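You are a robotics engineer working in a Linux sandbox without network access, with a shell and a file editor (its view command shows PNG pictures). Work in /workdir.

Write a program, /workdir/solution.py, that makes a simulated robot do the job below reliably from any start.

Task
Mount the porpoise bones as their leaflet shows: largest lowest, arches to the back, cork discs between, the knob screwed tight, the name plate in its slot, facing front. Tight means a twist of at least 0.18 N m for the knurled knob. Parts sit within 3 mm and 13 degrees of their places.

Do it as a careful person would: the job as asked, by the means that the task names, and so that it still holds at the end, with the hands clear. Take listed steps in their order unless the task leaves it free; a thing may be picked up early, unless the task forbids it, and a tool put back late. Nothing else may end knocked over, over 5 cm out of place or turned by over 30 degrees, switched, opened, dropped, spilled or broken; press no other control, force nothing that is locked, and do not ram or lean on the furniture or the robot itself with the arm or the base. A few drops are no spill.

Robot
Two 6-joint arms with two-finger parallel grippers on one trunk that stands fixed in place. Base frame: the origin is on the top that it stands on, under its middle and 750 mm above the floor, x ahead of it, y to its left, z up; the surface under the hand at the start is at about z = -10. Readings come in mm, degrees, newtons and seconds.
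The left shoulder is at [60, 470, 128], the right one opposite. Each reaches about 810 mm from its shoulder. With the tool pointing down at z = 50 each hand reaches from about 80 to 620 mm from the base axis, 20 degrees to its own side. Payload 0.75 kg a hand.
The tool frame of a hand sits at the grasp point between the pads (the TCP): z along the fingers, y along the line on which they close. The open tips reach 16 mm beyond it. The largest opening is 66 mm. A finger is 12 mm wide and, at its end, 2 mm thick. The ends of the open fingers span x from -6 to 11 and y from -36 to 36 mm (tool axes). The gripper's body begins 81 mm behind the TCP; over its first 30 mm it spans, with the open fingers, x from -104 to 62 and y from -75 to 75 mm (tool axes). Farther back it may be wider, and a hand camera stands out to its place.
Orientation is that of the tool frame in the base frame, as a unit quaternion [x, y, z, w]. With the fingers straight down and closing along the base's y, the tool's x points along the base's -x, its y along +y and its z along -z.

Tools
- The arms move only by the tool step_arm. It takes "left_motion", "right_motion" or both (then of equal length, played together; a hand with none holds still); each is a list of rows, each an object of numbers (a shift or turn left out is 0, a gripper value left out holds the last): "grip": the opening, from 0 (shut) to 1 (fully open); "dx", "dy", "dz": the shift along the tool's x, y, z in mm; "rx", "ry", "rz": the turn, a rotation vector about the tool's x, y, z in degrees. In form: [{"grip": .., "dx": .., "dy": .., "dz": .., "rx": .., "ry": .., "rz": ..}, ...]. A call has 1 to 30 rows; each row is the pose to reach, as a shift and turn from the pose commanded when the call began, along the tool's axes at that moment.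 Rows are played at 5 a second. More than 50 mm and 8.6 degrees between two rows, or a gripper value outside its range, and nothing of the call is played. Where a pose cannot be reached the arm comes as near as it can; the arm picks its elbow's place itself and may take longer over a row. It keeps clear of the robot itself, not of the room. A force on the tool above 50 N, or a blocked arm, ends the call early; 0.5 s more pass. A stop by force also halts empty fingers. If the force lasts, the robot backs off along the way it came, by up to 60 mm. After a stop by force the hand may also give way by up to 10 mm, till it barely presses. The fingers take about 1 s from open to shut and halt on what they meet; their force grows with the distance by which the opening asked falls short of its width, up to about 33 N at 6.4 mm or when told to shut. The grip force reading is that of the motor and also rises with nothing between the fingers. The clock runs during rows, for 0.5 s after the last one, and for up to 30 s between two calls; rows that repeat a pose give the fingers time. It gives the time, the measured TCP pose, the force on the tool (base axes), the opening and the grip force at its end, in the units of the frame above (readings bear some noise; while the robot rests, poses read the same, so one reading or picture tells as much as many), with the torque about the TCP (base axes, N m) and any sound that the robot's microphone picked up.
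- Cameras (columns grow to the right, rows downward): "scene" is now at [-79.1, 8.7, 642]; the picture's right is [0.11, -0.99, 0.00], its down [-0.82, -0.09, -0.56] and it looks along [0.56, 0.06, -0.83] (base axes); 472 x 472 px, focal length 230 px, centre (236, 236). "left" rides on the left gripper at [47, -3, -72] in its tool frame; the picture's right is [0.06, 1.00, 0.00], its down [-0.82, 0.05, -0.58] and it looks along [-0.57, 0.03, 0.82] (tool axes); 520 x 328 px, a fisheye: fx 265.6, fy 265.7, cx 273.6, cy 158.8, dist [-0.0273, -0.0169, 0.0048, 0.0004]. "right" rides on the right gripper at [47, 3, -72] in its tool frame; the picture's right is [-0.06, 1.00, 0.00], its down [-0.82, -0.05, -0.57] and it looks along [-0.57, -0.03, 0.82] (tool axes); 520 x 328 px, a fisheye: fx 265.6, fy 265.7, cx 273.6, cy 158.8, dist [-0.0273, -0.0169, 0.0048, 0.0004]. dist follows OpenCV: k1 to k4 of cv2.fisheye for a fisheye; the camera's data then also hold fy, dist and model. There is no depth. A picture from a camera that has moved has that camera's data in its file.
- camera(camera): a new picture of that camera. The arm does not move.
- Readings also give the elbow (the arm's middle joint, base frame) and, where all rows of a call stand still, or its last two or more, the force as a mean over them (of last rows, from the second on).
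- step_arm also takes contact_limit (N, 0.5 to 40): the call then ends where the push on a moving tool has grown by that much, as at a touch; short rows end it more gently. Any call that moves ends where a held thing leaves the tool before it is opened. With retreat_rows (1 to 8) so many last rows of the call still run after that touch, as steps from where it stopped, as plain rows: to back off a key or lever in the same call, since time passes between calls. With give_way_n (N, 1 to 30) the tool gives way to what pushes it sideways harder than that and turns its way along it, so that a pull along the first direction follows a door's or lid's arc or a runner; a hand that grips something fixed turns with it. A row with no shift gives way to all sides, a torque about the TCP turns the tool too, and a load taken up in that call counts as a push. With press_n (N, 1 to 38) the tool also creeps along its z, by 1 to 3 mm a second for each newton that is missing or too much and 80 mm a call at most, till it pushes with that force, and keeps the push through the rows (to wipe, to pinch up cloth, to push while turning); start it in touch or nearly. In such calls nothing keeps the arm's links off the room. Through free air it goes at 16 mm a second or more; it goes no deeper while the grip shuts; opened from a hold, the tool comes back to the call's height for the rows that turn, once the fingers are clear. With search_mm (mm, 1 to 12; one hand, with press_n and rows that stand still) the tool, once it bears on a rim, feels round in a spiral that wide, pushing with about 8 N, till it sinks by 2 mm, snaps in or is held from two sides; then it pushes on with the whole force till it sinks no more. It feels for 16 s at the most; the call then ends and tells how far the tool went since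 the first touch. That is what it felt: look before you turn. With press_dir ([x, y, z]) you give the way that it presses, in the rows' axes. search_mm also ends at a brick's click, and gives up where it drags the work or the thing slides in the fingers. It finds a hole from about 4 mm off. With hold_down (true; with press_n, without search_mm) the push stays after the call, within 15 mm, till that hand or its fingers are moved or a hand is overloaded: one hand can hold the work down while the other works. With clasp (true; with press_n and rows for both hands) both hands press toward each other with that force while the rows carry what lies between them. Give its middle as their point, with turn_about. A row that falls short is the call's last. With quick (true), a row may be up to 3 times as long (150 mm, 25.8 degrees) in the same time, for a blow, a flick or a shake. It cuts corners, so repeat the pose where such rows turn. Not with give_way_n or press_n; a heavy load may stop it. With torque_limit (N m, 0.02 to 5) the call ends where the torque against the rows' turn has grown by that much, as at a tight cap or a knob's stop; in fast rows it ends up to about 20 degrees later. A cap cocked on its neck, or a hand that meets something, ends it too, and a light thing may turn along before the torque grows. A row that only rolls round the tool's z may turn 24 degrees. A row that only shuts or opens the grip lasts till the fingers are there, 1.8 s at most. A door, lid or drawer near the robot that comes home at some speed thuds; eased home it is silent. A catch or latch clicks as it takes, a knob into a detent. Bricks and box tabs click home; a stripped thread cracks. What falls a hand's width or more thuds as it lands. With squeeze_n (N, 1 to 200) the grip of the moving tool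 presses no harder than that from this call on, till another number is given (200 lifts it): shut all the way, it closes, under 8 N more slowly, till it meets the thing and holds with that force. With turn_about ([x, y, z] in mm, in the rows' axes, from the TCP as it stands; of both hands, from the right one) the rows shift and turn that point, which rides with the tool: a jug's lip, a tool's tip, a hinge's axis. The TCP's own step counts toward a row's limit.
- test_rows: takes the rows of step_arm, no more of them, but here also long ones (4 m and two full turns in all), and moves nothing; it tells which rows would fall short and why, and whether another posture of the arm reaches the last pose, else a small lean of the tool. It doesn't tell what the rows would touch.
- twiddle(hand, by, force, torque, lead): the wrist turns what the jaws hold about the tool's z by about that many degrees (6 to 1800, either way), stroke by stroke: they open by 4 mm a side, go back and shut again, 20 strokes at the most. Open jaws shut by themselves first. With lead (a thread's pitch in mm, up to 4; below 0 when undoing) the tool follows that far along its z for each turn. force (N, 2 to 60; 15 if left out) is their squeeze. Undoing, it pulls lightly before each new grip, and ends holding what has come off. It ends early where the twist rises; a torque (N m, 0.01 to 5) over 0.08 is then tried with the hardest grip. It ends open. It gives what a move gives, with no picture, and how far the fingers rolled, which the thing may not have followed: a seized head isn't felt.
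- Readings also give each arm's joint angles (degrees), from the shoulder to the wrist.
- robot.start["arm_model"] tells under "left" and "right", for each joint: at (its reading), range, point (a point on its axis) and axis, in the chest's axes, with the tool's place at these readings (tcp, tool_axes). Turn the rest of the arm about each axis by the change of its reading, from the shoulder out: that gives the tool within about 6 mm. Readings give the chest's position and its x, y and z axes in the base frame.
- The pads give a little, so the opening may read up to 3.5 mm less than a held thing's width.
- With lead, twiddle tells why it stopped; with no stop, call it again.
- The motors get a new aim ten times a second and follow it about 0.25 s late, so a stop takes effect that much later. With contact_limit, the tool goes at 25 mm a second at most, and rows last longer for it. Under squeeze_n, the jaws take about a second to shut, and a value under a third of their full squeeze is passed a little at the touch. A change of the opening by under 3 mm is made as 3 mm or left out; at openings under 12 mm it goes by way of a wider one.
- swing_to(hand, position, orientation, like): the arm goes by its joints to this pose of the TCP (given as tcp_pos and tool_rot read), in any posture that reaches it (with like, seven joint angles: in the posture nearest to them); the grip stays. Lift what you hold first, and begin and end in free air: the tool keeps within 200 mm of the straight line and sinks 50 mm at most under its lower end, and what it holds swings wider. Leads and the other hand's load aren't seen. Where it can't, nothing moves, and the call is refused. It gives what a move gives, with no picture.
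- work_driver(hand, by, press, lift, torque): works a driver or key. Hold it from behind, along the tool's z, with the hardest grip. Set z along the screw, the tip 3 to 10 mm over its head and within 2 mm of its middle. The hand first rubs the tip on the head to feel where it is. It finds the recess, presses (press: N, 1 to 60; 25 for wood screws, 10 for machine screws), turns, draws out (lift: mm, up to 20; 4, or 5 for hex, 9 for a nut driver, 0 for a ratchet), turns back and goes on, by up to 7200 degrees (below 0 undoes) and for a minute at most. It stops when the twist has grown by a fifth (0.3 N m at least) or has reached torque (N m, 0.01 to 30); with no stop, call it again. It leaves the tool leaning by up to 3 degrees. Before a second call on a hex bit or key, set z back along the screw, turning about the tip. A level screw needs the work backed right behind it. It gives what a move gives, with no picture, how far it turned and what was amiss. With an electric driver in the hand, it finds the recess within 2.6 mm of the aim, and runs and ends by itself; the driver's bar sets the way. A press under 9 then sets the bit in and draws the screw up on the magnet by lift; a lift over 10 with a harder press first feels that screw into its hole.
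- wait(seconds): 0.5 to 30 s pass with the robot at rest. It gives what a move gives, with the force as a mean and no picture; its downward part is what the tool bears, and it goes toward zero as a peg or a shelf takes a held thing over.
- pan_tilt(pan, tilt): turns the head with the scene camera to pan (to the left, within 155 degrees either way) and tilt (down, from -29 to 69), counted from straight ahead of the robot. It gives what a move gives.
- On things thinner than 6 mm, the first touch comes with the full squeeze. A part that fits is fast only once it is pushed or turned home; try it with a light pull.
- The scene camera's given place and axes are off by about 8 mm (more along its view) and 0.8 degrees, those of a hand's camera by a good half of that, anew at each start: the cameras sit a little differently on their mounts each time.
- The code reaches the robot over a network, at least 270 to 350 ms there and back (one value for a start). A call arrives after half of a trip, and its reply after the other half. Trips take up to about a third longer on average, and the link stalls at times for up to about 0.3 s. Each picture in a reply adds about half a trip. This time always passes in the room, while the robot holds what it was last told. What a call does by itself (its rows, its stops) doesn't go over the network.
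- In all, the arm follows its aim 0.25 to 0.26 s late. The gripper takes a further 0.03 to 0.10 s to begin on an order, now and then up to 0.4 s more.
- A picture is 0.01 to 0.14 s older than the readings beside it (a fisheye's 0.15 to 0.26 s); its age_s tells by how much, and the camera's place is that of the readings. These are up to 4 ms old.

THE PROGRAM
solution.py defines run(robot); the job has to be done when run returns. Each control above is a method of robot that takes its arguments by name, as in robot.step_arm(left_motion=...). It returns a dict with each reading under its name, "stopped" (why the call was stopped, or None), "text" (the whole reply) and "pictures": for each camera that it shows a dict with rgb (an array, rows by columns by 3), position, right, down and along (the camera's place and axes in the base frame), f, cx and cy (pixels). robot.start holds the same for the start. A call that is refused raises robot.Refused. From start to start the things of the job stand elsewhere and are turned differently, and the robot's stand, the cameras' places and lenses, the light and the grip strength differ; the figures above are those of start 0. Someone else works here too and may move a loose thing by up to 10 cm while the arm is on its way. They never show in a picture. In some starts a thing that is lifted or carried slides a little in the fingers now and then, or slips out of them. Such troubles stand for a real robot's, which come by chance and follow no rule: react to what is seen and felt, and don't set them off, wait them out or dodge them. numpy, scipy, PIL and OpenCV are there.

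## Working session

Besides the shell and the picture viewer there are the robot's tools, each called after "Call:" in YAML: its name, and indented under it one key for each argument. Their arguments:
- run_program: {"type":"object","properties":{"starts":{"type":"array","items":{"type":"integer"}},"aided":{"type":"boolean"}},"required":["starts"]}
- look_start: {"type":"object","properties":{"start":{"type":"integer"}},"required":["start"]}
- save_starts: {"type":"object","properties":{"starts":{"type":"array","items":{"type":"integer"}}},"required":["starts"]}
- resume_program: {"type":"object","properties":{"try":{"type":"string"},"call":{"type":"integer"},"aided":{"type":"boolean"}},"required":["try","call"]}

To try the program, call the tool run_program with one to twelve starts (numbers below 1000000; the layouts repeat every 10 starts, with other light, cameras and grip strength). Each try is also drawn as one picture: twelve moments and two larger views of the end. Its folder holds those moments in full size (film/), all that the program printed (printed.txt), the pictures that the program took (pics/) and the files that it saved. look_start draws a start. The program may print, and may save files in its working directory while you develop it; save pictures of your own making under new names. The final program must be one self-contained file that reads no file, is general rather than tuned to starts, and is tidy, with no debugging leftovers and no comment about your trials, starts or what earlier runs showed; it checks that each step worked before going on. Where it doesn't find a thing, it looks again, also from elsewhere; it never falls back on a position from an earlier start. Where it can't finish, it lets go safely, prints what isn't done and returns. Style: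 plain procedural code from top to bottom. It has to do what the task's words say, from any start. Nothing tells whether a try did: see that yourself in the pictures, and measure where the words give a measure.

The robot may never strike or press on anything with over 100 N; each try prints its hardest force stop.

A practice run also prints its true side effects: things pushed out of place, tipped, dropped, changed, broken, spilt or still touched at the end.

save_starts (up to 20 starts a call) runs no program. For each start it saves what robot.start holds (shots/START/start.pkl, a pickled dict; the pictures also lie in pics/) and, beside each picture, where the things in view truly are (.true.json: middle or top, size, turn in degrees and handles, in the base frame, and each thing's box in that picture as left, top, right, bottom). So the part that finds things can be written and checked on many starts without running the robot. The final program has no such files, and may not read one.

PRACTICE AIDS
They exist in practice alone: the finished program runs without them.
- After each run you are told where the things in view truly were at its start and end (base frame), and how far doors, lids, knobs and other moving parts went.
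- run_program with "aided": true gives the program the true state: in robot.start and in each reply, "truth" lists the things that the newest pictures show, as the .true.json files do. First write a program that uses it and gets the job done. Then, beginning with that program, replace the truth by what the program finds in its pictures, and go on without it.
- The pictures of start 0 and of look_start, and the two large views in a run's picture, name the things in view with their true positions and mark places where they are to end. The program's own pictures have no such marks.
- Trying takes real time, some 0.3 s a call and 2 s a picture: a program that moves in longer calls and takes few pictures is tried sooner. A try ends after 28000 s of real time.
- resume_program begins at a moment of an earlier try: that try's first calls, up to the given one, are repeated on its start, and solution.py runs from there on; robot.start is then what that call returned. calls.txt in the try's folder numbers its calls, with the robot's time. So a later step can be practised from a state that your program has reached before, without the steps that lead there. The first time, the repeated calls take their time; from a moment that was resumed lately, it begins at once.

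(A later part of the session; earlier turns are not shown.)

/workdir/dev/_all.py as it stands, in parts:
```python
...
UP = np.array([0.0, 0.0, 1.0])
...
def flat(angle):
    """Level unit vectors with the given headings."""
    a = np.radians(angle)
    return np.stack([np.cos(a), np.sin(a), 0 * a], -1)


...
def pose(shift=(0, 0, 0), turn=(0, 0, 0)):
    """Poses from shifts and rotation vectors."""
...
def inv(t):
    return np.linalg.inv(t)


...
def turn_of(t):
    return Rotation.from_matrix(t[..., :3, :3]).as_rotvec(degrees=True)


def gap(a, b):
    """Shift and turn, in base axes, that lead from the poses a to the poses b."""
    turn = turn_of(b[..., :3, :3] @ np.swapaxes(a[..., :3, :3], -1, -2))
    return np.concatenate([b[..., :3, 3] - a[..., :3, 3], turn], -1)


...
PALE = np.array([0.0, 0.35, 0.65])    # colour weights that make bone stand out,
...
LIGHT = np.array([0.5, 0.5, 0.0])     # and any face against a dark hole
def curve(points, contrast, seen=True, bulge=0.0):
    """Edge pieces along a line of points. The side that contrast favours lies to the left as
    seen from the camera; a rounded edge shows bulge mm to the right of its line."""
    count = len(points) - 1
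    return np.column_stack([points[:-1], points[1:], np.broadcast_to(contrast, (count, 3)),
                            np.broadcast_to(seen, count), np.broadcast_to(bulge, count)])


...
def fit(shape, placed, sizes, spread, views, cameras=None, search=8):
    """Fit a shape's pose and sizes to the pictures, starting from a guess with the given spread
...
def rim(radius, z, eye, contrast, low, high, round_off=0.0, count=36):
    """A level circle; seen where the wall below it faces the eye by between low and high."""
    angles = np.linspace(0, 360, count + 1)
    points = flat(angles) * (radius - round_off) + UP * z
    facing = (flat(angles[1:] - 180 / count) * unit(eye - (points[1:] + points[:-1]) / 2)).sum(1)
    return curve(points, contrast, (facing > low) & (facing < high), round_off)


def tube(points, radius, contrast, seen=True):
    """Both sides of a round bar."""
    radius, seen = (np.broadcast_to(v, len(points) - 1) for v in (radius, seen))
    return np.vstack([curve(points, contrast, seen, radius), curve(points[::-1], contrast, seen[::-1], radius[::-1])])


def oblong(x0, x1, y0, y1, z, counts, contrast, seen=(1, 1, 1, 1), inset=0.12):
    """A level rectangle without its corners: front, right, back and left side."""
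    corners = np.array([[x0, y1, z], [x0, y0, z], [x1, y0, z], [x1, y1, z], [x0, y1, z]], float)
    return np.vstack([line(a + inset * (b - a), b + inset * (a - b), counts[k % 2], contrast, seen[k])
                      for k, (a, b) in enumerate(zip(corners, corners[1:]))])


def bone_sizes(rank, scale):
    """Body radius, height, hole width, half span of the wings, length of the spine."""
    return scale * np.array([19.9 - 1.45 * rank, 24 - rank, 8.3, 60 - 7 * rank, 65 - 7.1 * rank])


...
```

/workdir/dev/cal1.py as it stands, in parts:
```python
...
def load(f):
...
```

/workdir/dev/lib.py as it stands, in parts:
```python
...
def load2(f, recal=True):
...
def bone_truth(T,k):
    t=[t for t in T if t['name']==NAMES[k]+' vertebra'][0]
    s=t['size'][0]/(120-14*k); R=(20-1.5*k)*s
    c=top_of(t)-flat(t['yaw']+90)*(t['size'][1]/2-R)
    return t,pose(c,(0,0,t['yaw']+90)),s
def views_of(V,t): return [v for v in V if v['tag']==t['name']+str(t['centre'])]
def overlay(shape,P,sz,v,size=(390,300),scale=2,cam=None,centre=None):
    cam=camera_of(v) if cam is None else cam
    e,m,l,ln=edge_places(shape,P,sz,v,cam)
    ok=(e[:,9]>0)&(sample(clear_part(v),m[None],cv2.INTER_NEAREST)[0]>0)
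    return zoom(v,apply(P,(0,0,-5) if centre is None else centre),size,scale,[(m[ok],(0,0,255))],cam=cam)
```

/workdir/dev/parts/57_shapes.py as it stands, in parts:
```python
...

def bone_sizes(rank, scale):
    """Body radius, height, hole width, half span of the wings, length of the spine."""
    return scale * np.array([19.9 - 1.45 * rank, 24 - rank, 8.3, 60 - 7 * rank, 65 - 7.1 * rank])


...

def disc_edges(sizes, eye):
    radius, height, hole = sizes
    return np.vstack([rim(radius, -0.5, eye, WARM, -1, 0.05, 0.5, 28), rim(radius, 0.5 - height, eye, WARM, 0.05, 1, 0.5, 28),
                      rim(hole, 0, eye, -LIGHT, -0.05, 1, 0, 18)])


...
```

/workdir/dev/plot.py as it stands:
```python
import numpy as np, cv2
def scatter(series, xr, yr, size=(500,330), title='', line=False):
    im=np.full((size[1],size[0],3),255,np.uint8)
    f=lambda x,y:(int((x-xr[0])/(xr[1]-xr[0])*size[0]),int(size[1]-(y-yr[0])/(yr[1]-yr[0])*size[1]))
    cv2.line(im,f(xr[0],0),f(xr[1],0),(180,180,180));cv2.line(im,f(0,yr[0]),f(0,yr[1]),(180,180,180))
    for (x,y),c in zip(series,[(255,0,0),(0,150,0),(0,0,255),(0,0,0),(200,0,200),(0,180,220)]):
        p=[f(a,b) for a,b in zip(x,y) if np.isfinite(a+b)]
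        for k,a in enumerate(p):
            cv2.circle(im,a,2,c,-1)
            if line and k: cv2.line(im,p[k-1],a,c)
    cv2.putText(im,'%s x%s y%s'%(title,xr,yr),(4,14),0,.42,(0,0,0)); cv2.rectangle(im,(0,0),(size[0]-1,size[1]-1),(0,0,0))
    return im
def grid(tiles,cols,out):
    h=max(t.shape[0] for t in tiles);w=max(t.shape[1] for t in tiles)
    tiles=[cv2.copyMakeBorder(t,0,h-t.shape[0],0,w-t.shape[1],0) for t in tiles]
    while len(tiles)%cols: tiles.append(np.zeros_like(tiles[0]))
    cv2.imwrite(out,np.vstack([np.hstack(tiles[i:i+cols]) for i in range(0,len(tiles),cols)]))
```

```bash
cd /workdir && cat dev/x2.py dev/lib.py dev/t4.py dev/mos1.py
```

```text
import pickle
SURVEY = [(150, 330, 270, 0, -10), (280, 330, 260, 10, -10), (400, 350, 285, 80, 0), (300, 200, 275, 20, 0),
          (230, 90, 275, 0, 0), (140, 140, 275, 20, -5), (180, 160, 280, 100, 10), (220, 120, 290, 70, 35),
          (280, 80, 300, 45, 35), (210, 40, 290, 10, 15), (200, 280, 280, 45, 20), (200, 250, 230, 60, 50),
          (160, 230, 220, -20, 25), (160, 260, 130, 10, 30), (190, 280, 130, 45, 35), (280, 300, 130, 80, 30),
          (250, 280, 130, 120, 0), (250, 280, 130, 50, 0), (250, 280, 130, -20, 0), (160, 260, 200, 0, -15)]
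def run(robot):
    begin(robot)
    seen = {}
    def keep(reply):
        for t in reply.get("truth", []):
            seen[(t["name"], round(t["centre"][1]/20))] = t
    keep(robot.start)
    views = []
    def shot(hand, tag):
        v = look(hand); v["tag"] = tag; views.append(v)
    for hand in HANDS:
        follow(hand, [arms[hand]["q"] + [0, -6, 0, 0, 0, 0], posture(hand, home(hand))], 32)
        rest_here(hand)
    keep(robot.camera(camera="scene"))
    for hand in HANDS:
        s = SIDE[hand]
        for x, y, z, yaw, pitch in SURVEY:
            g = tool_at((x, s*y, z), -s*yaw, pitch)
            if posture(hand, g) is None: print("skip", x,y,z); continue
            travel(hand, g); shot(hand, "survey")
        travel(hand, home(hand))
    spread = np.tile([1.5]*3+[2.5]*3+[5]*3+[.7]*3, 2)
    x, share = calibrate(views, matched_rays(views), np.zeros(24), spread, np.zeros(24), (25,15,10,7,5,3,2,1.4,1,.7,.5,.5,.5))
    print(x.round(2), share)
    T = list(seen.values())
    for t in T:
        if "board" in t["name"]: continue
        sx, sy, sz = t["size"]; z0 = t["foot_top_z"][0]
        P = pose(t["centre"][:2]+[z0], (0,0,t["yaw"]+90))
        if "stand" in t["name"]:
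            pts = np.vstack([grid(np.linspace(-sy/2,sy/2,12), np.linspace(-sx/2,sx/2,12), [35]), grid([-5,5],[-5,5],np.arange(30,sz+1,5))]); stand = (P, sz)
        elif "leaflet" in t["name"]:
            pts = grid([0], np.linspace(-sx/2,sx/2,30), np.linspace(0,sz,20)); pts[:,0] = -sy/2*(1-pts[:,2]/sz)
        else: pts = grid(np.linspace(-sy/2,sy/2,6), np.linspace(-sx/2,sx/2,8), [sz+3])
        world["things"].append({"pose": P, "points": pts})
    def visit(hand, tag, goals, most):
        n = 0
        for g in goals:
            q = posture(hand, g)
            if q is None or n >= most or path_room(hand, q[None], obstacles())[0] < 10: continue
            try: travel(hand, g)
            except Trouble as e: print(tag, e); continue
            shot(hand, tag); n += 1
        print(hand, tag, n)
    for hand in HANDS:
        s = SIDE[hand]
        for t in T:
            c = np.array(t["centre"], float); c[2] = t["foot_top_z"][1]
            if any(w in t["name"] for w in ("board","leaflet","stand")) or s*(c[1]-stand[0][1,3]) < 0: continue
            nat = heading(c - arms[hand]["point"][0])
            goals = [tool_at(c+flat(nat+a)*f+UP*h, nat+a, p) for a,p,h,f in ((0,0,45,0),(-70,0,45,0),(70,0,45,0),(140*-s,0,45,0),(140*s,0,45,0),(45*s,32,36,0),(0,32,36,0),(-45*s,32,36,0),(0,-15,55,0),(20,45,45,-40))]
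            visit(hand, t["name"]+str(t["centre"]), goals, 4 if "disc" in t["name"] else 10)
        P, H = stand; tip = apply(P, [0,0,H]); yaw = heading(P[:3,0])
        visit(hand, "tip", [tool_at(tip+flat(yaw-s*a)*f+UP*h, yaw-s*a, p) for a,p,h,f in ((45,32,40,0),(45,32,30,-40),(15,32,30,-20),(75,32,30,-20),(45,48,-10,-45),(85,48,-10,-45),(10,48,-10,-45),(50,15,32,-20))], 8)
        visit(hand, "base", [tool_at(apply(P,[0,0,0])+flat(yaw-s*a)*f+UP*h, yaw-s*a, p) for a,p,h,f in ((0,30,80,-70),(45,30,75,-60),(90,30,75,-60),(90,45,65,-110),(20,45,65,-110),(30,5,130,-90))], 8)
        travel(hand, home(hand))
        travel(hand, tool_at((200, s*260, 200), -s*10, 45))
        for w in (45, 25, 4, 66):
            set_opening(hand, w); shot(hand, "opening")
        travel(hand, home(hand))
    pickle.dump(dict(start=robot.start, views=views, x=x, truth=T), open("log.pkl","wb"))
import glob,pickle,json,sys,time,os
_src=''.join(open(f).read() for f in sorted(glob.glob('/workdir/dev/parts/*.py')))
open('/workdir/dev/_all.py','w').write(_src)
exec(compile(_src,'/workdir/dev/_all.py','exec'))
np.set_printoptions(precision=2,suppress=True,linewidth=200)
from plot import scatter, grid as tiles
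class Fake: pass
def truth(st):
    return json.load(open('/workdir/shots/%d/pics/000_scene.true.json'%st))['things']
def load_log(f):
    D=pickle.load(open(f,'rb')); r=Fake(); r.start=D['start']; begin(r)
    V=[]
    for e in D['log']:
        note(e['reply']); r.camera=lambda camera,e=e:{'pictures':{camera:e['pic']}}
        v=look(e['hand']); v['tag']=e.get('tag'); V.append(v)
    return V
SPREAD=np.tile([1.5]*3+[2.5]*3+[5]*3+[.7]*3,2)
def full_calib(V):
    M=matched_rays(V)
    return calibrate(V,M,np.zeros(24),SPREAD,np.zeros(24),(25,15,10,7,5,3,2,1.4,1,.7,.5,.5,.5))
def load2(f, recal=True):
    D=pickle.load(open(f,'rb')); r=Fake(); r.start=D['start']; begin(r); V=D['views']
    x=D['x']
    if recal:
        if os.path.exists(f+'.x.npy'): x=np.load(f+'.x.npy')
        else:
            setx(x); W=[v for v in V if v['tag']=='survey']+[v for v in V if v['tag'] not in('survey','opening')][::3]
            x=calibrate(W,matched_rays(W),np.zeros(24),SPREAD,x,(2,1,.7,.5,.5,.5))[0]; np.save(f+'.x.npy',x); print((x-D['x']).reshape(2,12))
    setx(x)
    return V,D['truth']
def setx(x):
    for hand,v in zip(HANDS,x.reshape(2,12)):
        arm=arms[hand]; arm['offset'],arm['mount']=v[:6].copy(),pose(v[6:9])@arm['told mount']@pose(turn=v[9:])
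def proj(v,P): return pixels(v,apply(inv(camera_of(v)),P))
def zoom(v,centre,size,scale,pts=(),gamma=.8,cam=None):
    """upright crop round a world point; pts = list of (world points, bgr)"""
    cam=camera_of(v) if cam is None else cam
    pr=lambda P: pixels(v,apply(inv(cam),P))
    c=pr(centre); w,h=size
    A=np.array([[-scale,0,w/2+scale*c[0]],[0,-scale,h/2+scale*c[1]]])
    im=cv2.warpAffine((255*(v['rgb'][...,::-1]/255)**gamma).astype(np.uint8),A,(w,h),flags=cv2.INTER_CUBIC)
    for P,col in pts:
        for p in (pr(P) if np.shape(P)[-1]==3 else np.array(P)).reshape(-1,2)@A[:,:2].T+A[:,2]:
            if np.isfinite(p).all() and abs(p).max()<5000: cv2.circle(im,(int(p[0]*4),int(p[1]*4)),4,col,-1,cv2.LINE_AA,2)
    return im
def top_of(t): return np.array(t['centre'][:2]+[t['foot_top_z'][1]],float)
def ortho(v,origin,ex,ey,size,k,tick=5,gamma=.8,raw=False):
    w,h=size
    X,Y=np.meshgrid((np.arange(w)-w/2)/k,(h/2-np.arange(h))/k)
    P=origin+X[...,None]*ex+Y[...,None]*ey
    im=sample(v['rgb'],proj(v,P),cv2.INTER_CUBIC)[...,::-1]
    if raw: return im
    return ticks((255*(im/255)**gamma).astype(np.uint8),k,tick)
def ticks(im,k,tick):
    im=np.ascontiguousarray(im); h,w=im.shape[:2]
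    for i in range(-40,41):
        for j in range(-40,41):
            x,y=int(round(w/2+i*tick*k)),int(round(h/2-j*tick*k))
            if 0<=x<w and 0<=y<h: cv2.circle(im,(x,y),1,(0,0,255) if i==0 or j==0 else (255,80,0),-1)
    return im
NAMES=['largest','second largest','third largest','third smallest','second smallest','smallest']
def bone_truth(T,k):
    t=[t for t in T if t['name']==NAMES[k]+' vertebra'][0]
    s=t['size'][0]/(120-14*k); R=(20-1.5*k)*s
    c=top_of(t)-flat(t['yaw']+90)*(t['size'][1]/2-R)
    return t,pose(c,(0,0,t['yaw']+90)),s
def views_of(V,t): return [v for v in V if v['tag']==t['name']+str(t['centre'])]
def overlay(shape,P,sz,v,size=(390,300),scale=2,cam=None,centre=None):
    cam=camera_of(v) if cam is None else cam
    e,m,l,ln=edge_places(shape,P,sz,v,cam)
    ok=(e[:,9]>0)&(sample(clear_part(v),m[None],cv2.INTER_NEAREST)[0]>0)
    return zoom(v,apply(P,(0,0,-5) if centre is None else centre),size,scale,[(m[ok],(0,0,255))],cam=cam)
from lib import *
out=[]
for st in (10,18,3):
  V,T=load2('runs/011_start%d/log.pkl'%st)
  for k in range(6):
    t,P,s=bone_truth(T,k); W=views_of(V,t); t0=time.time()
    sz=bone_sizes(k,s)
    P1,s1,sh=fit(bone_edges,P,sz,[3,3,3,5,5,3],W)
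    P2,s2,sh=fit(bone_edges,P1,s1,[1,1,1,2,2,1,.7,1,.5,2,2],W,search=3)
    print(st,k,round(s,3),gap(P,P2),'sizes/s',s2/s,'d',(s2-sz)/s,round(sh,2),'tilt',t['tilt'],round(time.time()-t0,1))
    if st==18 and k in(0,3,5) or st==3 and k==2: out+=[overlay(bone_edges,P2,s2,v) for v in (W[0],W[2],W[6],W[-1])]
tiles(out,4,'v/m1.png')
from cal3 import *
import json
O=pickle.load(open('dev/cal2.pkl','rb')); tiles=[]
for o in O[:6]:
    D,V=load(o['f']); st=int(o['f'].split('start')[1].split('/')[0])
    tr=json.load(open('shots/%d/pics/000_scene.true.json'%st))['things']
    z0=[t for t in tr if 'knob' in t['name']][0]['foot_top_z'][0]
    xs=np.arange(620,40,-1.2); ys=np.arange(360,-460,-1.6*.75)
    P=np.stack(np.meshgrid(xs,ys,indexing='ij')+(np.full((len(xs),len(ys)),z0+11.),),-1)
    st_=[]
    for hand in HANDS:
        E=[(e,c) for e,c in zip(V,o['C0']) if e['hand']==hand]
        mx=np.percentile(np.array([e['pic']['rgb'].max(2) for e,c in E]),85,axis=0)
        mask=cv2.erode((mx>125).astype(np.uint8),np.ones((9,9),np.uint8))
        for e,c in E:
            Q=apply(inv(c),P); uv=project(e['pic'],Q).astype(np.float32)
            im=cv2.remap(e['pic']['rgb'],uv,None,cv2.INTER_LINEAR).astype(np.float32)
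            ok=cv2.remap(mask,uv,None,cv2.INTER_NEAREST)>0
            d=P-c[:3,3]; ok&=(-d[...,2]/np.linalg.norm(d,axis=-1)>0.68)&(Q[...,2]>0)
            im[~ok]=np.nan; st_.append(im)
    import warnings; warnings.simplefilter('ignore')
    m=np.nan_to_num(np.nanmedian(np.array(st_),0)).astype(np.uint8)
    tiles.append(m)
cv2.imwrite('v/m1.png',np.vstack([np.hstack(tiles[i:i+2]) for i in range(0,6,2)])[...,::-1])
```

View /workdir/start0/pics/000_scene.png

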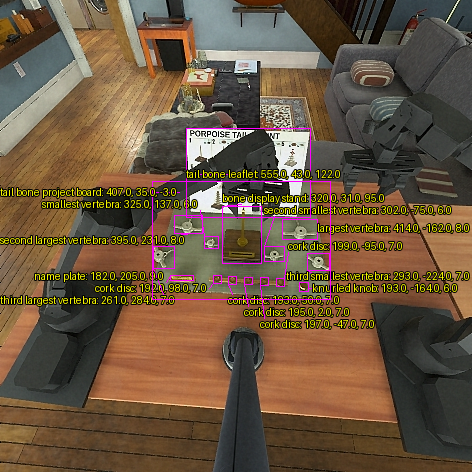

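```bash
cd /workdir && time python dev/t4.py && python - <<'E'
import json
for t in json.load(open('shots/0/pics/000_scene.true.json'))['things']: print(t)
E
```

```text
10 0 1.0 [-1.26  1.88  0.1  -0.76  2.17  0.85] sizes/s [19.86 26.63  7.97 59.44 64.99] d [-0.04  2.63 -0.33 -0.56 -0.01] 0.81 tilt 0 0.7
10 1 1.0 [-3.4   2.32  0.44  0.69  2.12  0.34] sizes/s [18.35 25.55  7.89 50.71 57.89] d [-0.1   2.55 -0.41 -2.29 -0.01] 0.85 tilt 0 0.7
10 2 1.0 [-4.19  2.69  0.62  0.4   1.15  0.12] sizes/s [16.92 22.87  7.86 44.24 50.8 ] d [-0.08  0.87 -0.44 -1.76 -0.  ] 0.84 tilt 0 0.8
10 3 1.0 [-1.09  1.91  0.26 -0.49  1.99  0.07] sizes/s [15.53 20.88  7.92 38.29 43.77] d [-0.02 -0.12 -0.38 -0.71  0.07] 0.81 tilt 0 0.7
10 4 1.0 [-2.47  1.26  0.67 -0.94  1.04  0.42] sizes/s [14.09 19.89  7.88 31.73 36.6 ] d [-0.01 -0.11 -0.42 -0.27 -0.  ] 0.86 tilt 0 0.7
10 5 1.0 [-3.5   2.48  0.56  0.3   0.88  0.59] sizes/s [12.57 18.86  7.86 24.72 29.5 ] d [-0.08 -0.14 -0.44 -0.28  0.  ] 0.91 tilt 0 0.7
18 0 1.108 [ 2.9   3.58  2.93 -0.23  1.2   0.21] sizes/s [19.95 25.88  7.9  58.78 65.  ] d [ 0.05  1.88 -0.4  -1.22 -0.  ] 0.82 tilt 0 0.7
18 1 1.113 [-2.52  4.2   2.29  0.63  1.41  0.14] sizes/s [18.33 24.89  7.99 52.42 57.92] d [-0.12  1.89 -0.31 -0.58  0.02] 0.83 tilt 0 0.8
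18 2 1.109 [-2.64  3.89  1.5   0.19  1.09 -1.01] sizes/s [16.96 22.    8.04 45.03 50.75] d [-0.04  0.   -0.26 -0.97 -0.05] 0.81 tilt 0 0.8
18 3 1.115 [ 3.12  2.53  2.12 -0.72  1.23 -0.  ] sizes/s [15.38 20.9   7.84 38.22 43.7 ] d [-0.17 -0.1  -0.46 -0.78 -0.  ] 0.82 tilt 0 0.8
18 4 1.109 [ 1.06  1.98  2.08 -0.89  0.82 -0.33] sizes/s [14.01 19.9   7.88 31.36 36.6 ] d [-0.09 -0.1  -0.42 -0.64 -0.  ] 0.84 tilt 0 0.8
18 5 1.12 [-1.96  3.39  3.4   0.42  0.69  0.32] sizes/s [12.4  18.65  7.91 24.27 29.53] d [-0.25 -0.35 -0.39 -0.73  0.03] 0.88 tilt 0 0.7
3 0 0.967 [ 0.05 -0.2  -3.35  3.54  3.12 -1.63] sizes/s [19.51 24.37  7.57 59.97 65.  ] d [-0.39  0.37 -0.73 -0.03 -0.  ] 0.15 tilt 10 0.7
3 1 0.962 [ 4.29 -2.74 -2.2   1.1   1.67  0.04] sizes/s [18.34 23.05  8.07 52.18 57.9 ] d [-0.11  0.05 -0.23 -0.82 -0.  ] 0.81 tilt 0 0.6
3 2 0.967 [  4.84  -0.18 -10.73 -12.52   1.69   0.08] sizes/s [16.77 22.11  7.97 44.77 50.8 ] d [-0.23  0.11 -0.33 -1.23 -0.  ] 0.78 tilt 12 0.8
3 3 0.962 [ 0.45 -4.47 -5.39  3.49  2.34 -0.21] sizes/s [15.57 21.64  8.09 38.17 43.7 ] d [ 0.02  0.64 -0.21 -0.83 -0.  ] 0.87 tilt 4 0.7
3 4 0.969 [ 1.23 -4.22 -2.91  0.09  1.67 -0.19] sizes/s [13.98 19.83  8.   31.67 36.6 ] d [-0.12 -0.17 -0.3  -0.33 -0.  ] 0.85 tilt 0 0.8
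3 5 0.98 [ 3.36 -2.21 -1.2   0.87  1.02  0.15] sizes/s [12.37 18.41  7.9  24.79 29.5 ] d [-0.28 -0.59 -0.4  -0.21 -0.  ] 0.89 tilt 0 0.8
{'name': 'largest vertebra', 'centre': [414.0, -162.0, 8.0], 'size': [120.0, 85.0, 24.0], 'yaw': -84.0, 'tilt': 0, 'foot_top_z': [-4.0, 20.0], 'box': [282, 219, 317, 239]}
{'name': 'cork disc', 'centre': [192.0, 98.0, 7.0], 'size': [24.0, 24.0, 5.0], 'yaw': -88.0, 'tilt': 0, 'foot_top_z': [5.0, 9.0], 'box': [213, 275, 221, 283]}
{'name': 'second largest vertebra', 'centre': [395.0, 231.0, 8.0], 'size': [106.0, 77.0, 23.0], 'yaw': -94.0, 'tilt': 0, 'foot_top_z': [-4.0, 19.0], 'box': [174, 215, 202, 233]}
{'name': 'cork disc', 'centre': [193.0, 50.0, 7.0], 'size': [24.0, 24.0, 5.0], 'yaw': -88.0, 'tilt': 0, 'foot_top_z': [5.0, 9.0], 'box': [228, 276, 236, 284]}
{'name': 'third largest vertebra', 'centre': [261.0, 284.0, 7.0], 'size': [92.0, 68.0, 22.0], 'yaw': -144.0, 'tilt': 0, 'foot_top_z': [-4.0, 18.0], 'box': [153, 246, 174, 268]}
{'name': 'cork disc', 'centre': [195.0, 2.0, 7.0], 'size': [24.0, 24.0, 5.0], 'yaw': -88.0, 'tilt': 0, 'foot_top_z': [5.0, 10.0], 'box': [244, 277, 252, 284]}
{'name': 'third smallest vertebra', 'centre': [293.0, -224.0, 7.0], 'size': [78.0, 59.0, 21.0], 'yaw': -123.0, 'tilt': 0, 'foot_top_z': [-4.0, 17.0], 'box': [307, 253, 329, 270]}
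{'name': 'cork disc', 'centre': [197.0, -47.0, 7.0], 'size': [24.0, 24.0, 5.0], 'yaw': -88.0, 'tilt': 0, 'foot_top_z': [5.0, 10.0], 'box': [260, 277, 268, 285]}
{'name': 'second smallest vertebra', 'centre': [302.0, -75.0, 6.0], 'size': [64.0, 50.0, 20.0], 'yaw': -81.0, 'tilt': 0, 'foot_top_z': [-4.0, 16.0], 'box': [264, 246, 284, 261]}
{'name': 'cork disc', 'centre': [199.0, -95.0, 7.0], 'size': [24.0, 24.0, 5.0], 'yaw': -88.0, 'tilt': 0, 'foot_top_z': [5.0, 10.0], 'box': [276, 278, 284, 286]}
{'name': 'smallest vertebra', 'centre': [325.0, 137.0, 6.0], 'size': [50.0, 42.0, 19.0], 'yaw': -93.0, 'tilt': 0, 'foot_top_z': [-4.0, 15.0], 'box': [204, 236, 218, 248]}
{'name': 'name plate', 'centre': [182.0, 205.0, 9.0], 'size': [66.0, 4.0, 27.0], 'yaw': -88.0, 'tilt': 0, 'foot_top_z': [-4.0, 23.0], 'box': [170, 275, 193, 280]}
{'name': 'knurled knob', 'centre': [193.0, -164.0, 6.0], 'size': [24.0, 24.0, 20.0], 'yaw': -33.0, 'tilt': 0, 'foot_top_z': [-4.0, 16.0], 'box': [299, 282, 308, 291]}
{'name': 'bone display stand', 'centre': [320.0, 31.0, 95.0], 'size': [126.0, 121.0, 199.0], 'yaw': -88.0, 'tilt': 0, 'foot_top_z': [-4.0, 195.0], 'box': [222, 206, 261, 263]}
{'name': 'tail bone project board', 'centre': [407.0, 35.0, -3.0], 'size': [543.0, 504.0, 15.0], 'yaw': -88.0, 'tilt': 0, 'foot_top_z': [-10.0, 5.0], 'box': [152, 181, 330, 299]}
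{'name': 'tail bone leaflet', 'centre': [555.0, 43.0, 122.0], 'size': [398.0, 182.0, 251.0], 'yaw': -88.0, 'tilt': 0, 'foot_top_z': [-4.0, 248.0], 'box': [186, 128, 310, 217]}
real	0m14.645s
user	0m18.756s
sys	0m0.543s
```

View /workdir/v/m1.png

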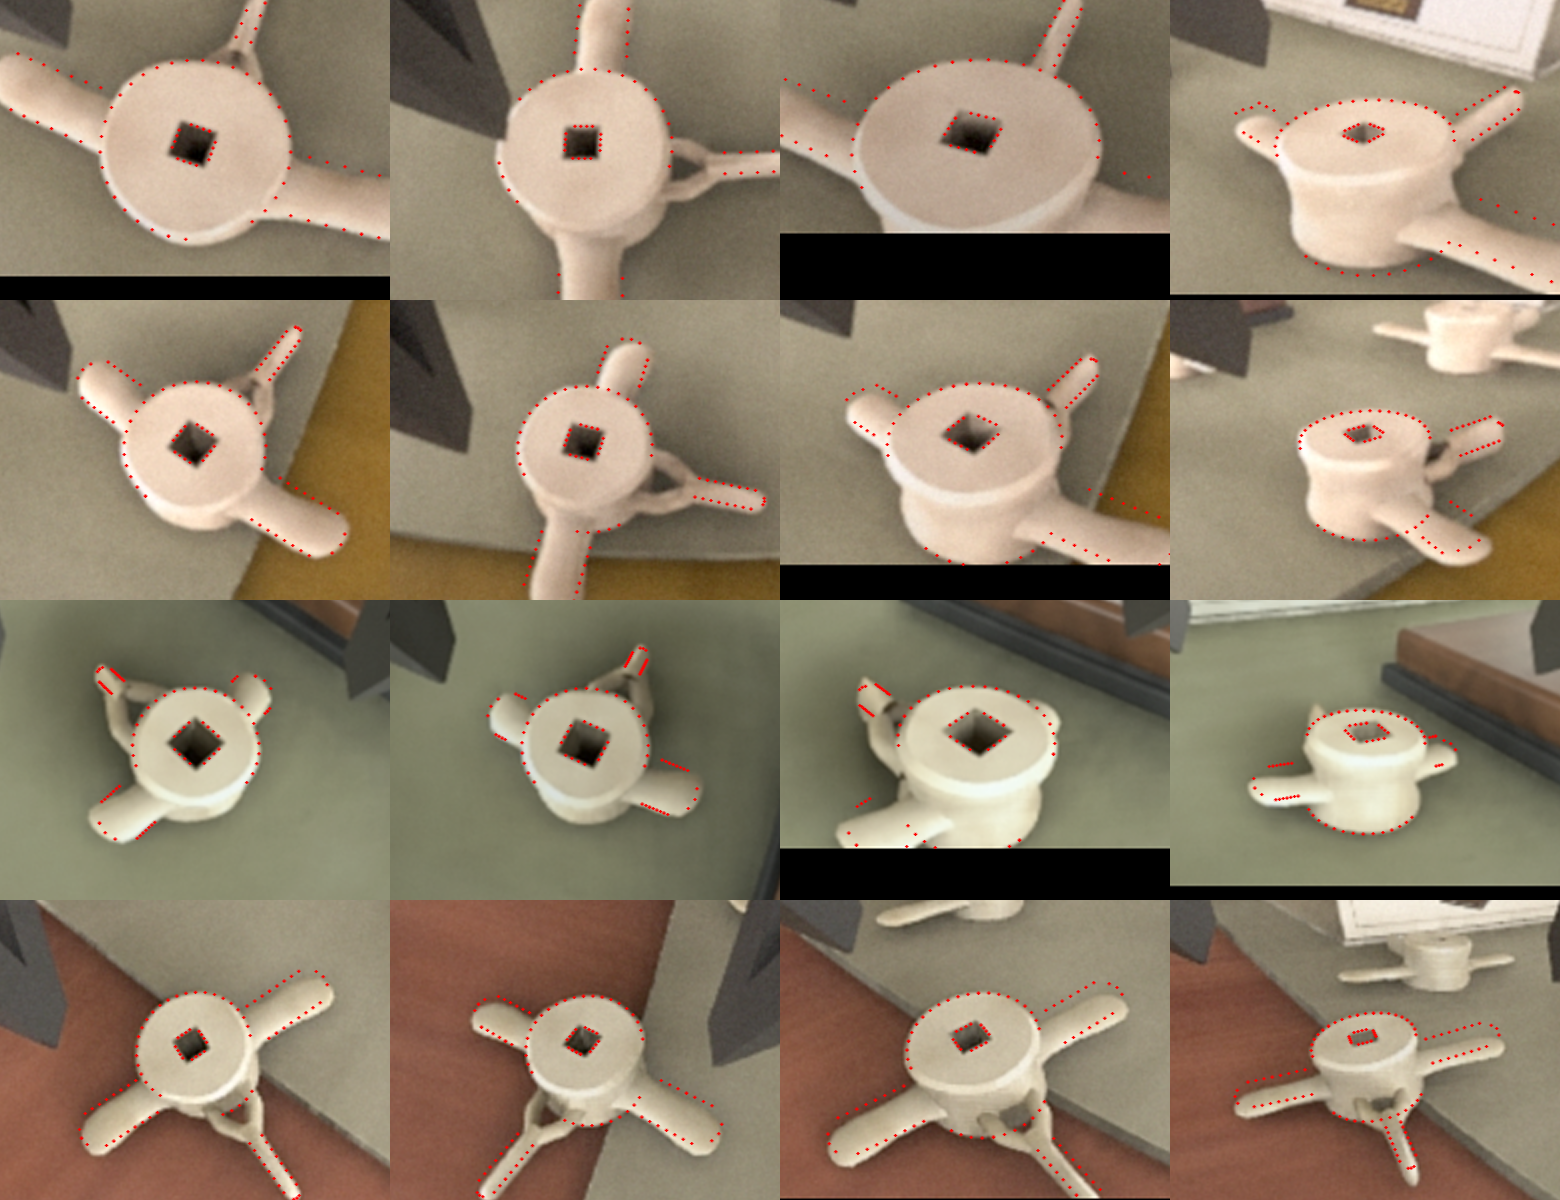

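```bash
cd /workdir && cat > dev/t5.py <<'E'
from lib import *
def bone_free(sizes, eye):
    radius, height, hole, span, spine, wz0, wz1, sw0, sw1, w0, w1, th, sz, sth, swd = sizes
    parts = [oblong(-hole / 2, hole / 2, -hole / 2, hole / 2, 0, (4, 4), -LIGHT, (2, 2, 2, 2), 0.16),
             rim(radius, -1.5, eye, PALE, -1, 0.1, 1.5), rim(radius, 1.5 - height, eye, PALE, 0.25, 1, 1.5)]
    limbs = ((90, radius + 2, span - 4, (w0,w1), th, (sw0,sw1),(wz0,wz1)), (-90, radius + 2, span - 4, (w0,w1), th, (sw0,sw1),(wz0,wz1)),
             (0, radius + 12, spine - 2, (swd,swd), sth, (0,0),(sz,sz)))
    for angle, first, last, wide, thick, sweep, zz in limbs:
        out, side = flat(angle), flat(angle + 90)
        points = out * np.linspace(first, last, 9)[:, None] + np.linspace([sweep[0],0,zz[0]],[sweep[1],0,zz[1]],9)
        middle = (points[1:] + points[:-1]) / 2
        sight = eye - middle
        slant = np.arctan2(sight[:, 2], np.abs(sight @ side))
        level = sight[:, :2] / np.maximum(sight[:, 2:], 1e-3)
        past = np.clip(-(middle[:, :2] * level).sum(1) / (level ** 2 + 1e-9).sum(1), -height / 2, height / 2)
        seen = np.linalg.norm(middle[:, :2] + past[:, None] * level, axis=1) > radius + 2
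        w=np.linspace(*wide,8)
        parts.append(tube(points, np.hypot(w * np.sin(slant), thick * np.cos(slant)), PALE, 0.6 * seen))
        tip = out * (last + (4 if angle else 2) - w[-1]) + flat(angle + np.linspace(-40, 40, 4)) * (w[-1] - 1.5)
        parts.append(curve(tip + [sweep[1], 0, zz[1]], PALE, 0.6 * seen[-1], 1.5))
    return np.vstack(parts)
out=[];R={}
for st in (10,18,3):
  V,T=load2('runs/011_start%d/log.pkl'%st)
  for k in range(6):
    t,P,s=bone_truth(T,k); W=views_of(V,t); t0=time.time()
    if t['tilt']>0: continue
    b=bone_sizes(k,s); H=b[1]; b[2]=7.95*s
    sz=np.concatenate([b,[-H/2-2.5,-H/2-2.5,0,0,.26*H,.28*H,2.8,-H/2,.2*H,2]])
    P1,s1,sh=fit(bone_free,P,sz,[3,3,3,.5,.5,3],W)
    for _ in range(3): P1,s1,sh=fit(bone_free,P1,s1,[.3,.3,.3,.05,.05,.3,.2,.2,.2,1,1,1,1,1,1,1,1,.7,1,1,.5],W,search=4)
    R.setdefault(k,[]).append(s1/s)
    print(st,k,round(s,3),gap(P,P1)[3:],s1/s,round(sh,2))
    if st==18 and k in(0,3,5) or st==10 and k==1: out+=[overlay(bone_free,P1,s1,v) for v in (W[0],W[2],W[6],W[-1])]
for k in R: print(k,np.mean(R[k],0))
tiles(out,4,'v/m1.png')
E
python dev/t5.py
```

```text
10 0 1.0 [-0.33  0.87  0.85] [ 19.88  24.09   7.93  60.04  65.78 -17.3  -17.2   -0.11   2.22   6.51   7.55   2.4  -15.39   5.05   2.22] 0.93
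10 1 1.0 [0.49 1.24 0.39] [ 18.35  23.08   7.87  53.08  58.51 -16.49 -16.09   0.01   2.34   6.06   7.05   2.49 -14.28   5.11   2.2 ] 0.93
10 2 1.0 [-0.31  0.82  0.38] [ 16.91  22.04   7.85  46.12  50.8  -15.23 -15.06  -0.11   2.11   5.63   6.7    2.24 -14.12   5.12   1.96] 0.92
10 3 1.0 [-0.64  0.81  0.85] [ 15.51  20.74   7.89  39.22  44.26 -14.51 -14.34  -0.14   2.15   5.24   6.19   2.06 -13.1    4.87   2.2 ] 0.9
10 4 1.0 [-0.53 -0.13  0.86] [ 14.1   19.89   7.87  32.25  36.78 -13.64 -12.95  -0.22   1.86   4.75   5.66   2.46 -12.33   5.05   2.08] 0.92
10 5 1.0 [0.27 0.38 0.49] [ 12.57  18.85   7.85  25.2   29.92 -12.45 -12.25   0.08   1.76   4.55   5.02   1.62 -11.3    5.13   2.15] 0.94
18 0 1.108 [-0.41  0.9   0.33] [ 19.93  23.85   7.9   60.54  66.02 -17.34 -17.56  -0.03   2.3    6.47   7.47   2.22 -15.16   5.36   2.19] 0.89
18 1 1.113 [0.33 1.03 0.1 ] [ 18.32  23.07   7.98  53.12  58.84 -16.29 -16.19   0.08   2.34   6.08   6.99   1.97 -14.21   5.16   2.15] 0.92
18 2 1.109 [-0.06  0.99  0.17] [ 16.95  21.76   8.03  46.39  51.72 -15.48 -15.23  -0.15   2.13   5.62   6.71   2.68 -13.91   4.97   2.07] 0.88
18 3 1.115 [-0.41  0.77  0.13] [ 15.37  20.76   7.82  39.21  44.26 -14.31 -14.3    0.02   2.22   5.22   6.15   1.26 -12.64   5.04   2.19] 0.92
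18 4 1.109 [-0.66  0.24  0.04] [ 14.02  19.95   7.85  32.04  37.   -12.37 -12.69  -1.02   1.1    3.69   4.65   3.32 -12.     5.1    2.09] 0.88
18 5 1.12 [0.51 0.53 0.14] [ 12.4   18.65   7.91  25.08  29.8  -12.12 -12.15   0.06   1.97   4.28   5.02   1.64 -10.98   5.19   2.02] 0.92
3 1 0.962 [ 0.71  1.26 -0.37] [ 18.32  22.97   8.05  53.18  58.26 -16.38 -16.38  -0.06   2.35   5.95   7.02   1.7  -14.45   5.07   2.17] 0.93
3 4 0.969 [-0.07  1.19 -0.45] [ 13.98  19.84   7.99  32.17  36.7  -13.17 -12.85  -0.16   2.91   4.73   4.56   1.89 -12.48   5.17   2.12] 0.91
3 5 0.98 [ 0.64  0.18 -0.04] [ 12.36  18.44   7.88  24.78  29.56 -12.08 -12.05   0.02   1.73   4.39   4.89   1.32 -11.06   4.98   2.  ] 0.92
0 [ 19.9   23.97   7.92  60.29  65.9  -17.32 -17.38  -0.07   2.26   6.49   7.51   2.31 -15.28   5.2    2.2 ]
1 [ 18.33  23.04   7.97  53.13  58.54 -16.39 -16.22   0.01   2.34   6.03   7.02   2.05 -14.31   5.11   2.17]
2 [ 16.93  21.9    7.94  46.26  51.26 -15.35 -15.14  -0.13   2.12   5.62   6.71   2.46 -14.01   5.04   2.02]
3 [ 15.44  20.75   7.85  39.22  44.26 -14.41 -14.32  -0.06   2.19   5.23   6.17   1.66 -12.87   4.96   2.19]
4 [ 14.03  19.89   7.9   32.15  36.83 -13.06 -12.83  -0.46   1.96   4.39   4.96   2.56 -12.27   5.11   2.1 ]
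5 [ 12.44  18.65   7.88  25.02  29.76 -12.22 -12.15   0.05   1.82   4.41   4.98   1.53 -11.11   5.1    2.06]
```

View /workdir/v/m1.png

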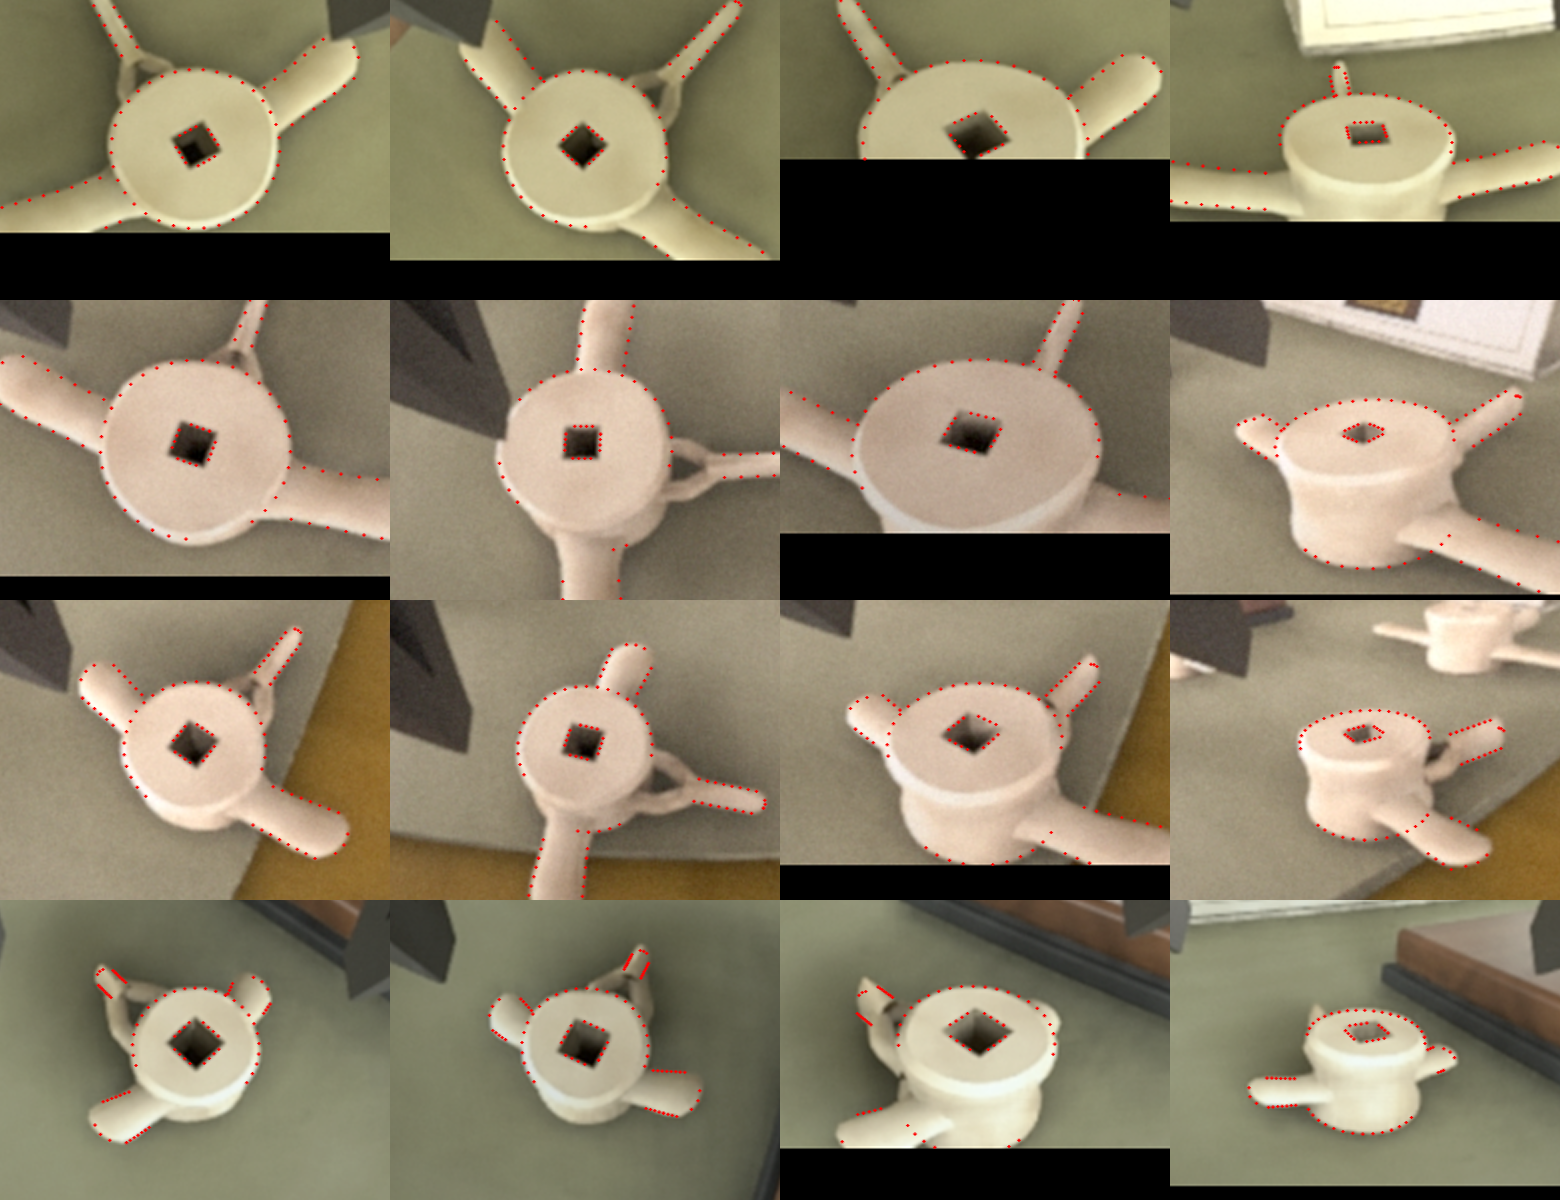

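```bash
cd /workdir && python - <<'E'
import re
p='dev/parts/57_shapes.py'; s=open(p).read()
a=s.index('def bone_sizes'); b=s.index('def disc_edges')
s=s[:a]+'''def bone_sizes(scale, rank):
    """Body radius, height, half span of the wings and length of the spine; rank 0 is the largest."""
    return scale * (np.array([19.9, 24, 60.2, 65.8]) - rank * np.array([1.48, 1.04, 7.03, 7.2]))


def bone_edges(sizes, eye):
    scale, rank = sizes
    radius, height, span, spine = bone_sizes(scale, rank)
    hole = 3.96 * scale
    parts = [oblong(-hole, hole, -hole, hole, 0, (4, 4), -LIGHT, (2, 2, 2, 2), 0.16),
             rim(radius, -1.5, eye, PALE, -1, 0.1, 1.5), rim(radius, 1.5 - height, eye, PALE, 0.25, 1, 1.5)]
    wing = (radius + 2, span, 6.6 * scale - height, 2.2, np.linspace(6.5, 7.5, 8) * scale * (1 - rank / 15), 2.1)
    back = (radius + 12, spine, scale * (0.82 * rank - 15.3), 0, np.full(8, 2.15 * scale), 5.1 * scale)
    for angle, (first, last, z, sweep, wide, thick) in ((90, wing), (-90, wing), (0, back)):
        out = flat(angle)
        points = np.linspace(out * first, out * (last - min(4, wide[-1])) + [sweep, 0, 0], 9) + UP * z
        middle = (points[1:] + points[:-1]) / 2
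        sight = eye - middle
        slant = np.arctan2(sight[:, 2], np.abs(sight @ flat(angle + 90)))
        level = sight[:, :2] / np.maximum(sight[:, 2:], 1e-3)
        past = np.clip(-(middle[:, :2] * level).sum(1) / (level ** 2 + 1e-9).sum(1), -z - height, -z)
        seen = 0.6 * (np.linalg.norm(middle[:, :2] + past[:, None] * level, axis=1) > radius + 2)
        parts.append(tube(points, np.hypot(wide * np.sin(slant), thick * np.cos(slant)), PALE, seen))
        tip = out * (last - wide[-1]) + flat(angle + np.linspace(-40, 40, 4)) * (wide[-1] - 1.5)
        parts.append(curve(tip + [sweep, 0, z], PALE, seen[-1], 1.5))
    return np.vstack(parts)


'''+s[b:]
open(p,'w').write(s)
E
cat > dev/t4.py <<'E'
from lib import *
out=[]
for st in (10,18,3):
  V,T=load2('runs/011_start%d/log.pkl'%st)
  for k in range(6):
    t,P,s=bone_truth(T,k); W=views_of(V,t); t0=time.time()
    P1,s1,sh=fit(bone_edges,P,np.array([s,k]),[4,4,4,6,6,3],W,search=12)
    P2,s2,sh=fit(bone_edges,P1,s1,[1,1,1,2,2,1,.02,.3],W,search=3)
    print(st,k,round(s,3),gap(P,P2),'own',turn_of(inv(P)@P2),s2,round(sh,2),'tilt',t['tilt'],round(time.time()-t0,1))
    for idx in ([0],[1],[5],[5,6]):
        P3,_,sh=fit(bone_edges,P2@pose((1,-1,1),(2,2,-2)),s2,[2,2,2,4,4,4],[W[i] for i in idx if i<len(W)],search=8)
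        if st==10: print('     ',idx,gap(P2,P3),round(sh,2))
E
python dev/t4.py
```

```text
10 0 1.0 [-1.26  1.88  0.12 -0.23  0.91  0.82] own [-0.13  0.93  0.82] [1.   0.02] 0.92 tilt 0 0.7
      [0] [-0.03 -0.02  0.46  0.12  0.26  0.1 ] 0.97
      [1] [ 0.05  0.39  0.94  0.71  0.04 -0.13] 0.98
      [5] [ 0.12  0.04 -0.33 -0.13  0.4  -0.07] 0.94
      [5, 6] [-0.05  0.11  0.07 -0.01  0.26 -0.  ] 0.92
10 1 1.0 [-3.41  2.33  0.41 -0.07  1.1   0.52] own [-0.15  1.09  0.52] [1. 1.] 0.94 tilt 0 0.7
      [0] [ 0.36  0.05  0.48  0.55 -0.03 -0.1 ] 0.93
      [1] [ 0.38 -0.28  0.46  0.78 -0.09 -0.2 ] 0.96
      [5] [ 0.27  0.53 -0.05  0.38  0.77  0.12] 0.92
      [5, 6] [0.09 0.45 0.09 0.02 0.35 0.02] 0.92
10 2 1.0 [-4.21  2.69  0.63  0.35  0.67  0.29] own [-0.34  0.68  0.29] [1.   1.97] 0.94 tilt 0 0.7
      [0] [-0.06  0.24  0.86 -0.27  0.1   0.17] 0.93
      [1] [ 0.21 -0.48 -0.04  0.2  -0.29 -0.01] 0.93
      [5] [-0.3   0.51 -0.09 -0.02  0.23 -0.13] 0.96
      [5, 6] [ 0.05  0.49 -0.13  0.36  0.25 -0.04] 0.92
10 3 1.0 [-1.09  1.91  0.31  0.04  0.83  0.73] own [-0.42  0.72  0.73] [1.   2.96] 0.92 tilt 0 0.7
      [0] [-0.44 -0.3  -0.09  0.02  0.51  0.05] 0.92
      [1] [ 0.32  0.07 -0.01 -0.16  0.54  0.01] 0.92
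      [5] [-0.75  0.04  0.59  0.13  0.65 -0.04] 0.86
      [5, 6] [-0.    0.17 -0.14  0.16 -0.09 -0.13] 0.9
10 4 1.0 [-2.48  1.24  0.7  -0.44  0.79  0.87] own [-0.31  0.85  0.87] [1.   3.93] 0.92 tilt 0 0.6
      [0] [-0.09 -0.1   0.45 -0.26  1.1   0.2 ] 0.95
      [1] [-0.06  0.27  0.76  0.21  0.39 -0.33] 0.92
      [5] [-0.09  0.23  0.05 -0.05  0.01 -0.17] 0.95
      [5, 6] [-0.12  0.04 -0.02 -0.52 -0.33  0.1 ] 0.93
10 5 1.0 [-3.51  2.48  0.57  0.15  1.07  0.48] own [0.09 1.08 0.48] [1.   4.93] 0.93 tilt 0 0.6
      [0] [-0.07  0.13  1.06  0.72  1.12 -0.37] 0.9
      [1] [ 0.14 -0.24  0.25  0.59 -0.14 -0.21] 1.0
      [5] [-0.04  0.64  0.66  0.25  1.19 -0.72] 0.92
      [5, 6] [ 0.16  0.24  0.03  0.6   0.19 -0.43] 0.93
18 0 1.108 [ 2.89  3.58  2.96 -0.11  0.52  0.27] own [-0.11  0.52  0.27] [ 1.11 -0.04] 0.92 tilt 0 0.7
18 1 1.113 [-2.51  4.2   2.31 -0.    0.59  0.15] own [-0.1   0.58  0.15] [1.12 1.07] 0.92 tilt 0 0.7
18 2 1.109 [-2.63  3.9   1.51  0.23  0.31  0.11] own [-0.27  0.27  0.11] [1.12 2.04] 0.88 tilt 0 0.7
18 3 1.115 [ 3.12  2.52  2.14 -0.12  0.48  0.1 ] own [-0.25  0.43  0.1 ] [1.1  2.95] 0.92 tilt 0 0.7
18 4 1.109 [ 1.06  1.97  2.1  -0.46  0.53  0.14] own [-0.43  0.55  0.14] [1.11 3.95] 0.89 tilt 0 0.7
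18 5 1.12 [-1.96  3.39  3.4   0.2   0.61  0.11] own [0.1  0.63 0.11] [1.11 4.99] 0.93 tilt 0 0.6
3 0 0.967 [  0.38  -6.28 -13.68  10.34   1.75  -0.46] own [10.27  2.11 -0.46] [0.97 0.07] 0.9 tilt 10 0.6
3 1 0.962 [ 4.3  -2.75 -2.2   0.44  1.28 -0.36] own [ 0.33  1.31 -0.36] [0.96 1.05] 0.92 tilt 0 0.6
3 2 0.967 [  4.85  -0.24 -10.77 -12.03  -0.01   0.21] own [11.5   3.53  0.21] [0.96 1.98] 0.91 tilt 12 0.7
3 3 0.962 [ 0.43 -4.48 -5.39  3.7   1.36 -0.49] own [ 1.68 -3.57 -0.49] [0.97 3.01] 0.93 tilt 4 0.6
3 4 0.969 [ 1.22 -4.21 -2.91  0.29  0.69 -0.34] own [-0.39 -0.63 -0.34] [0.97 3.98] 0.9 tilt 0 0.7
3 5 0.98 [ 3.35 -2.21 -1.19  0.63  1.14  0.02] own [0.31 1.26 0.02] [0.97 4.99] 0.93 tilt 0 0.7
```

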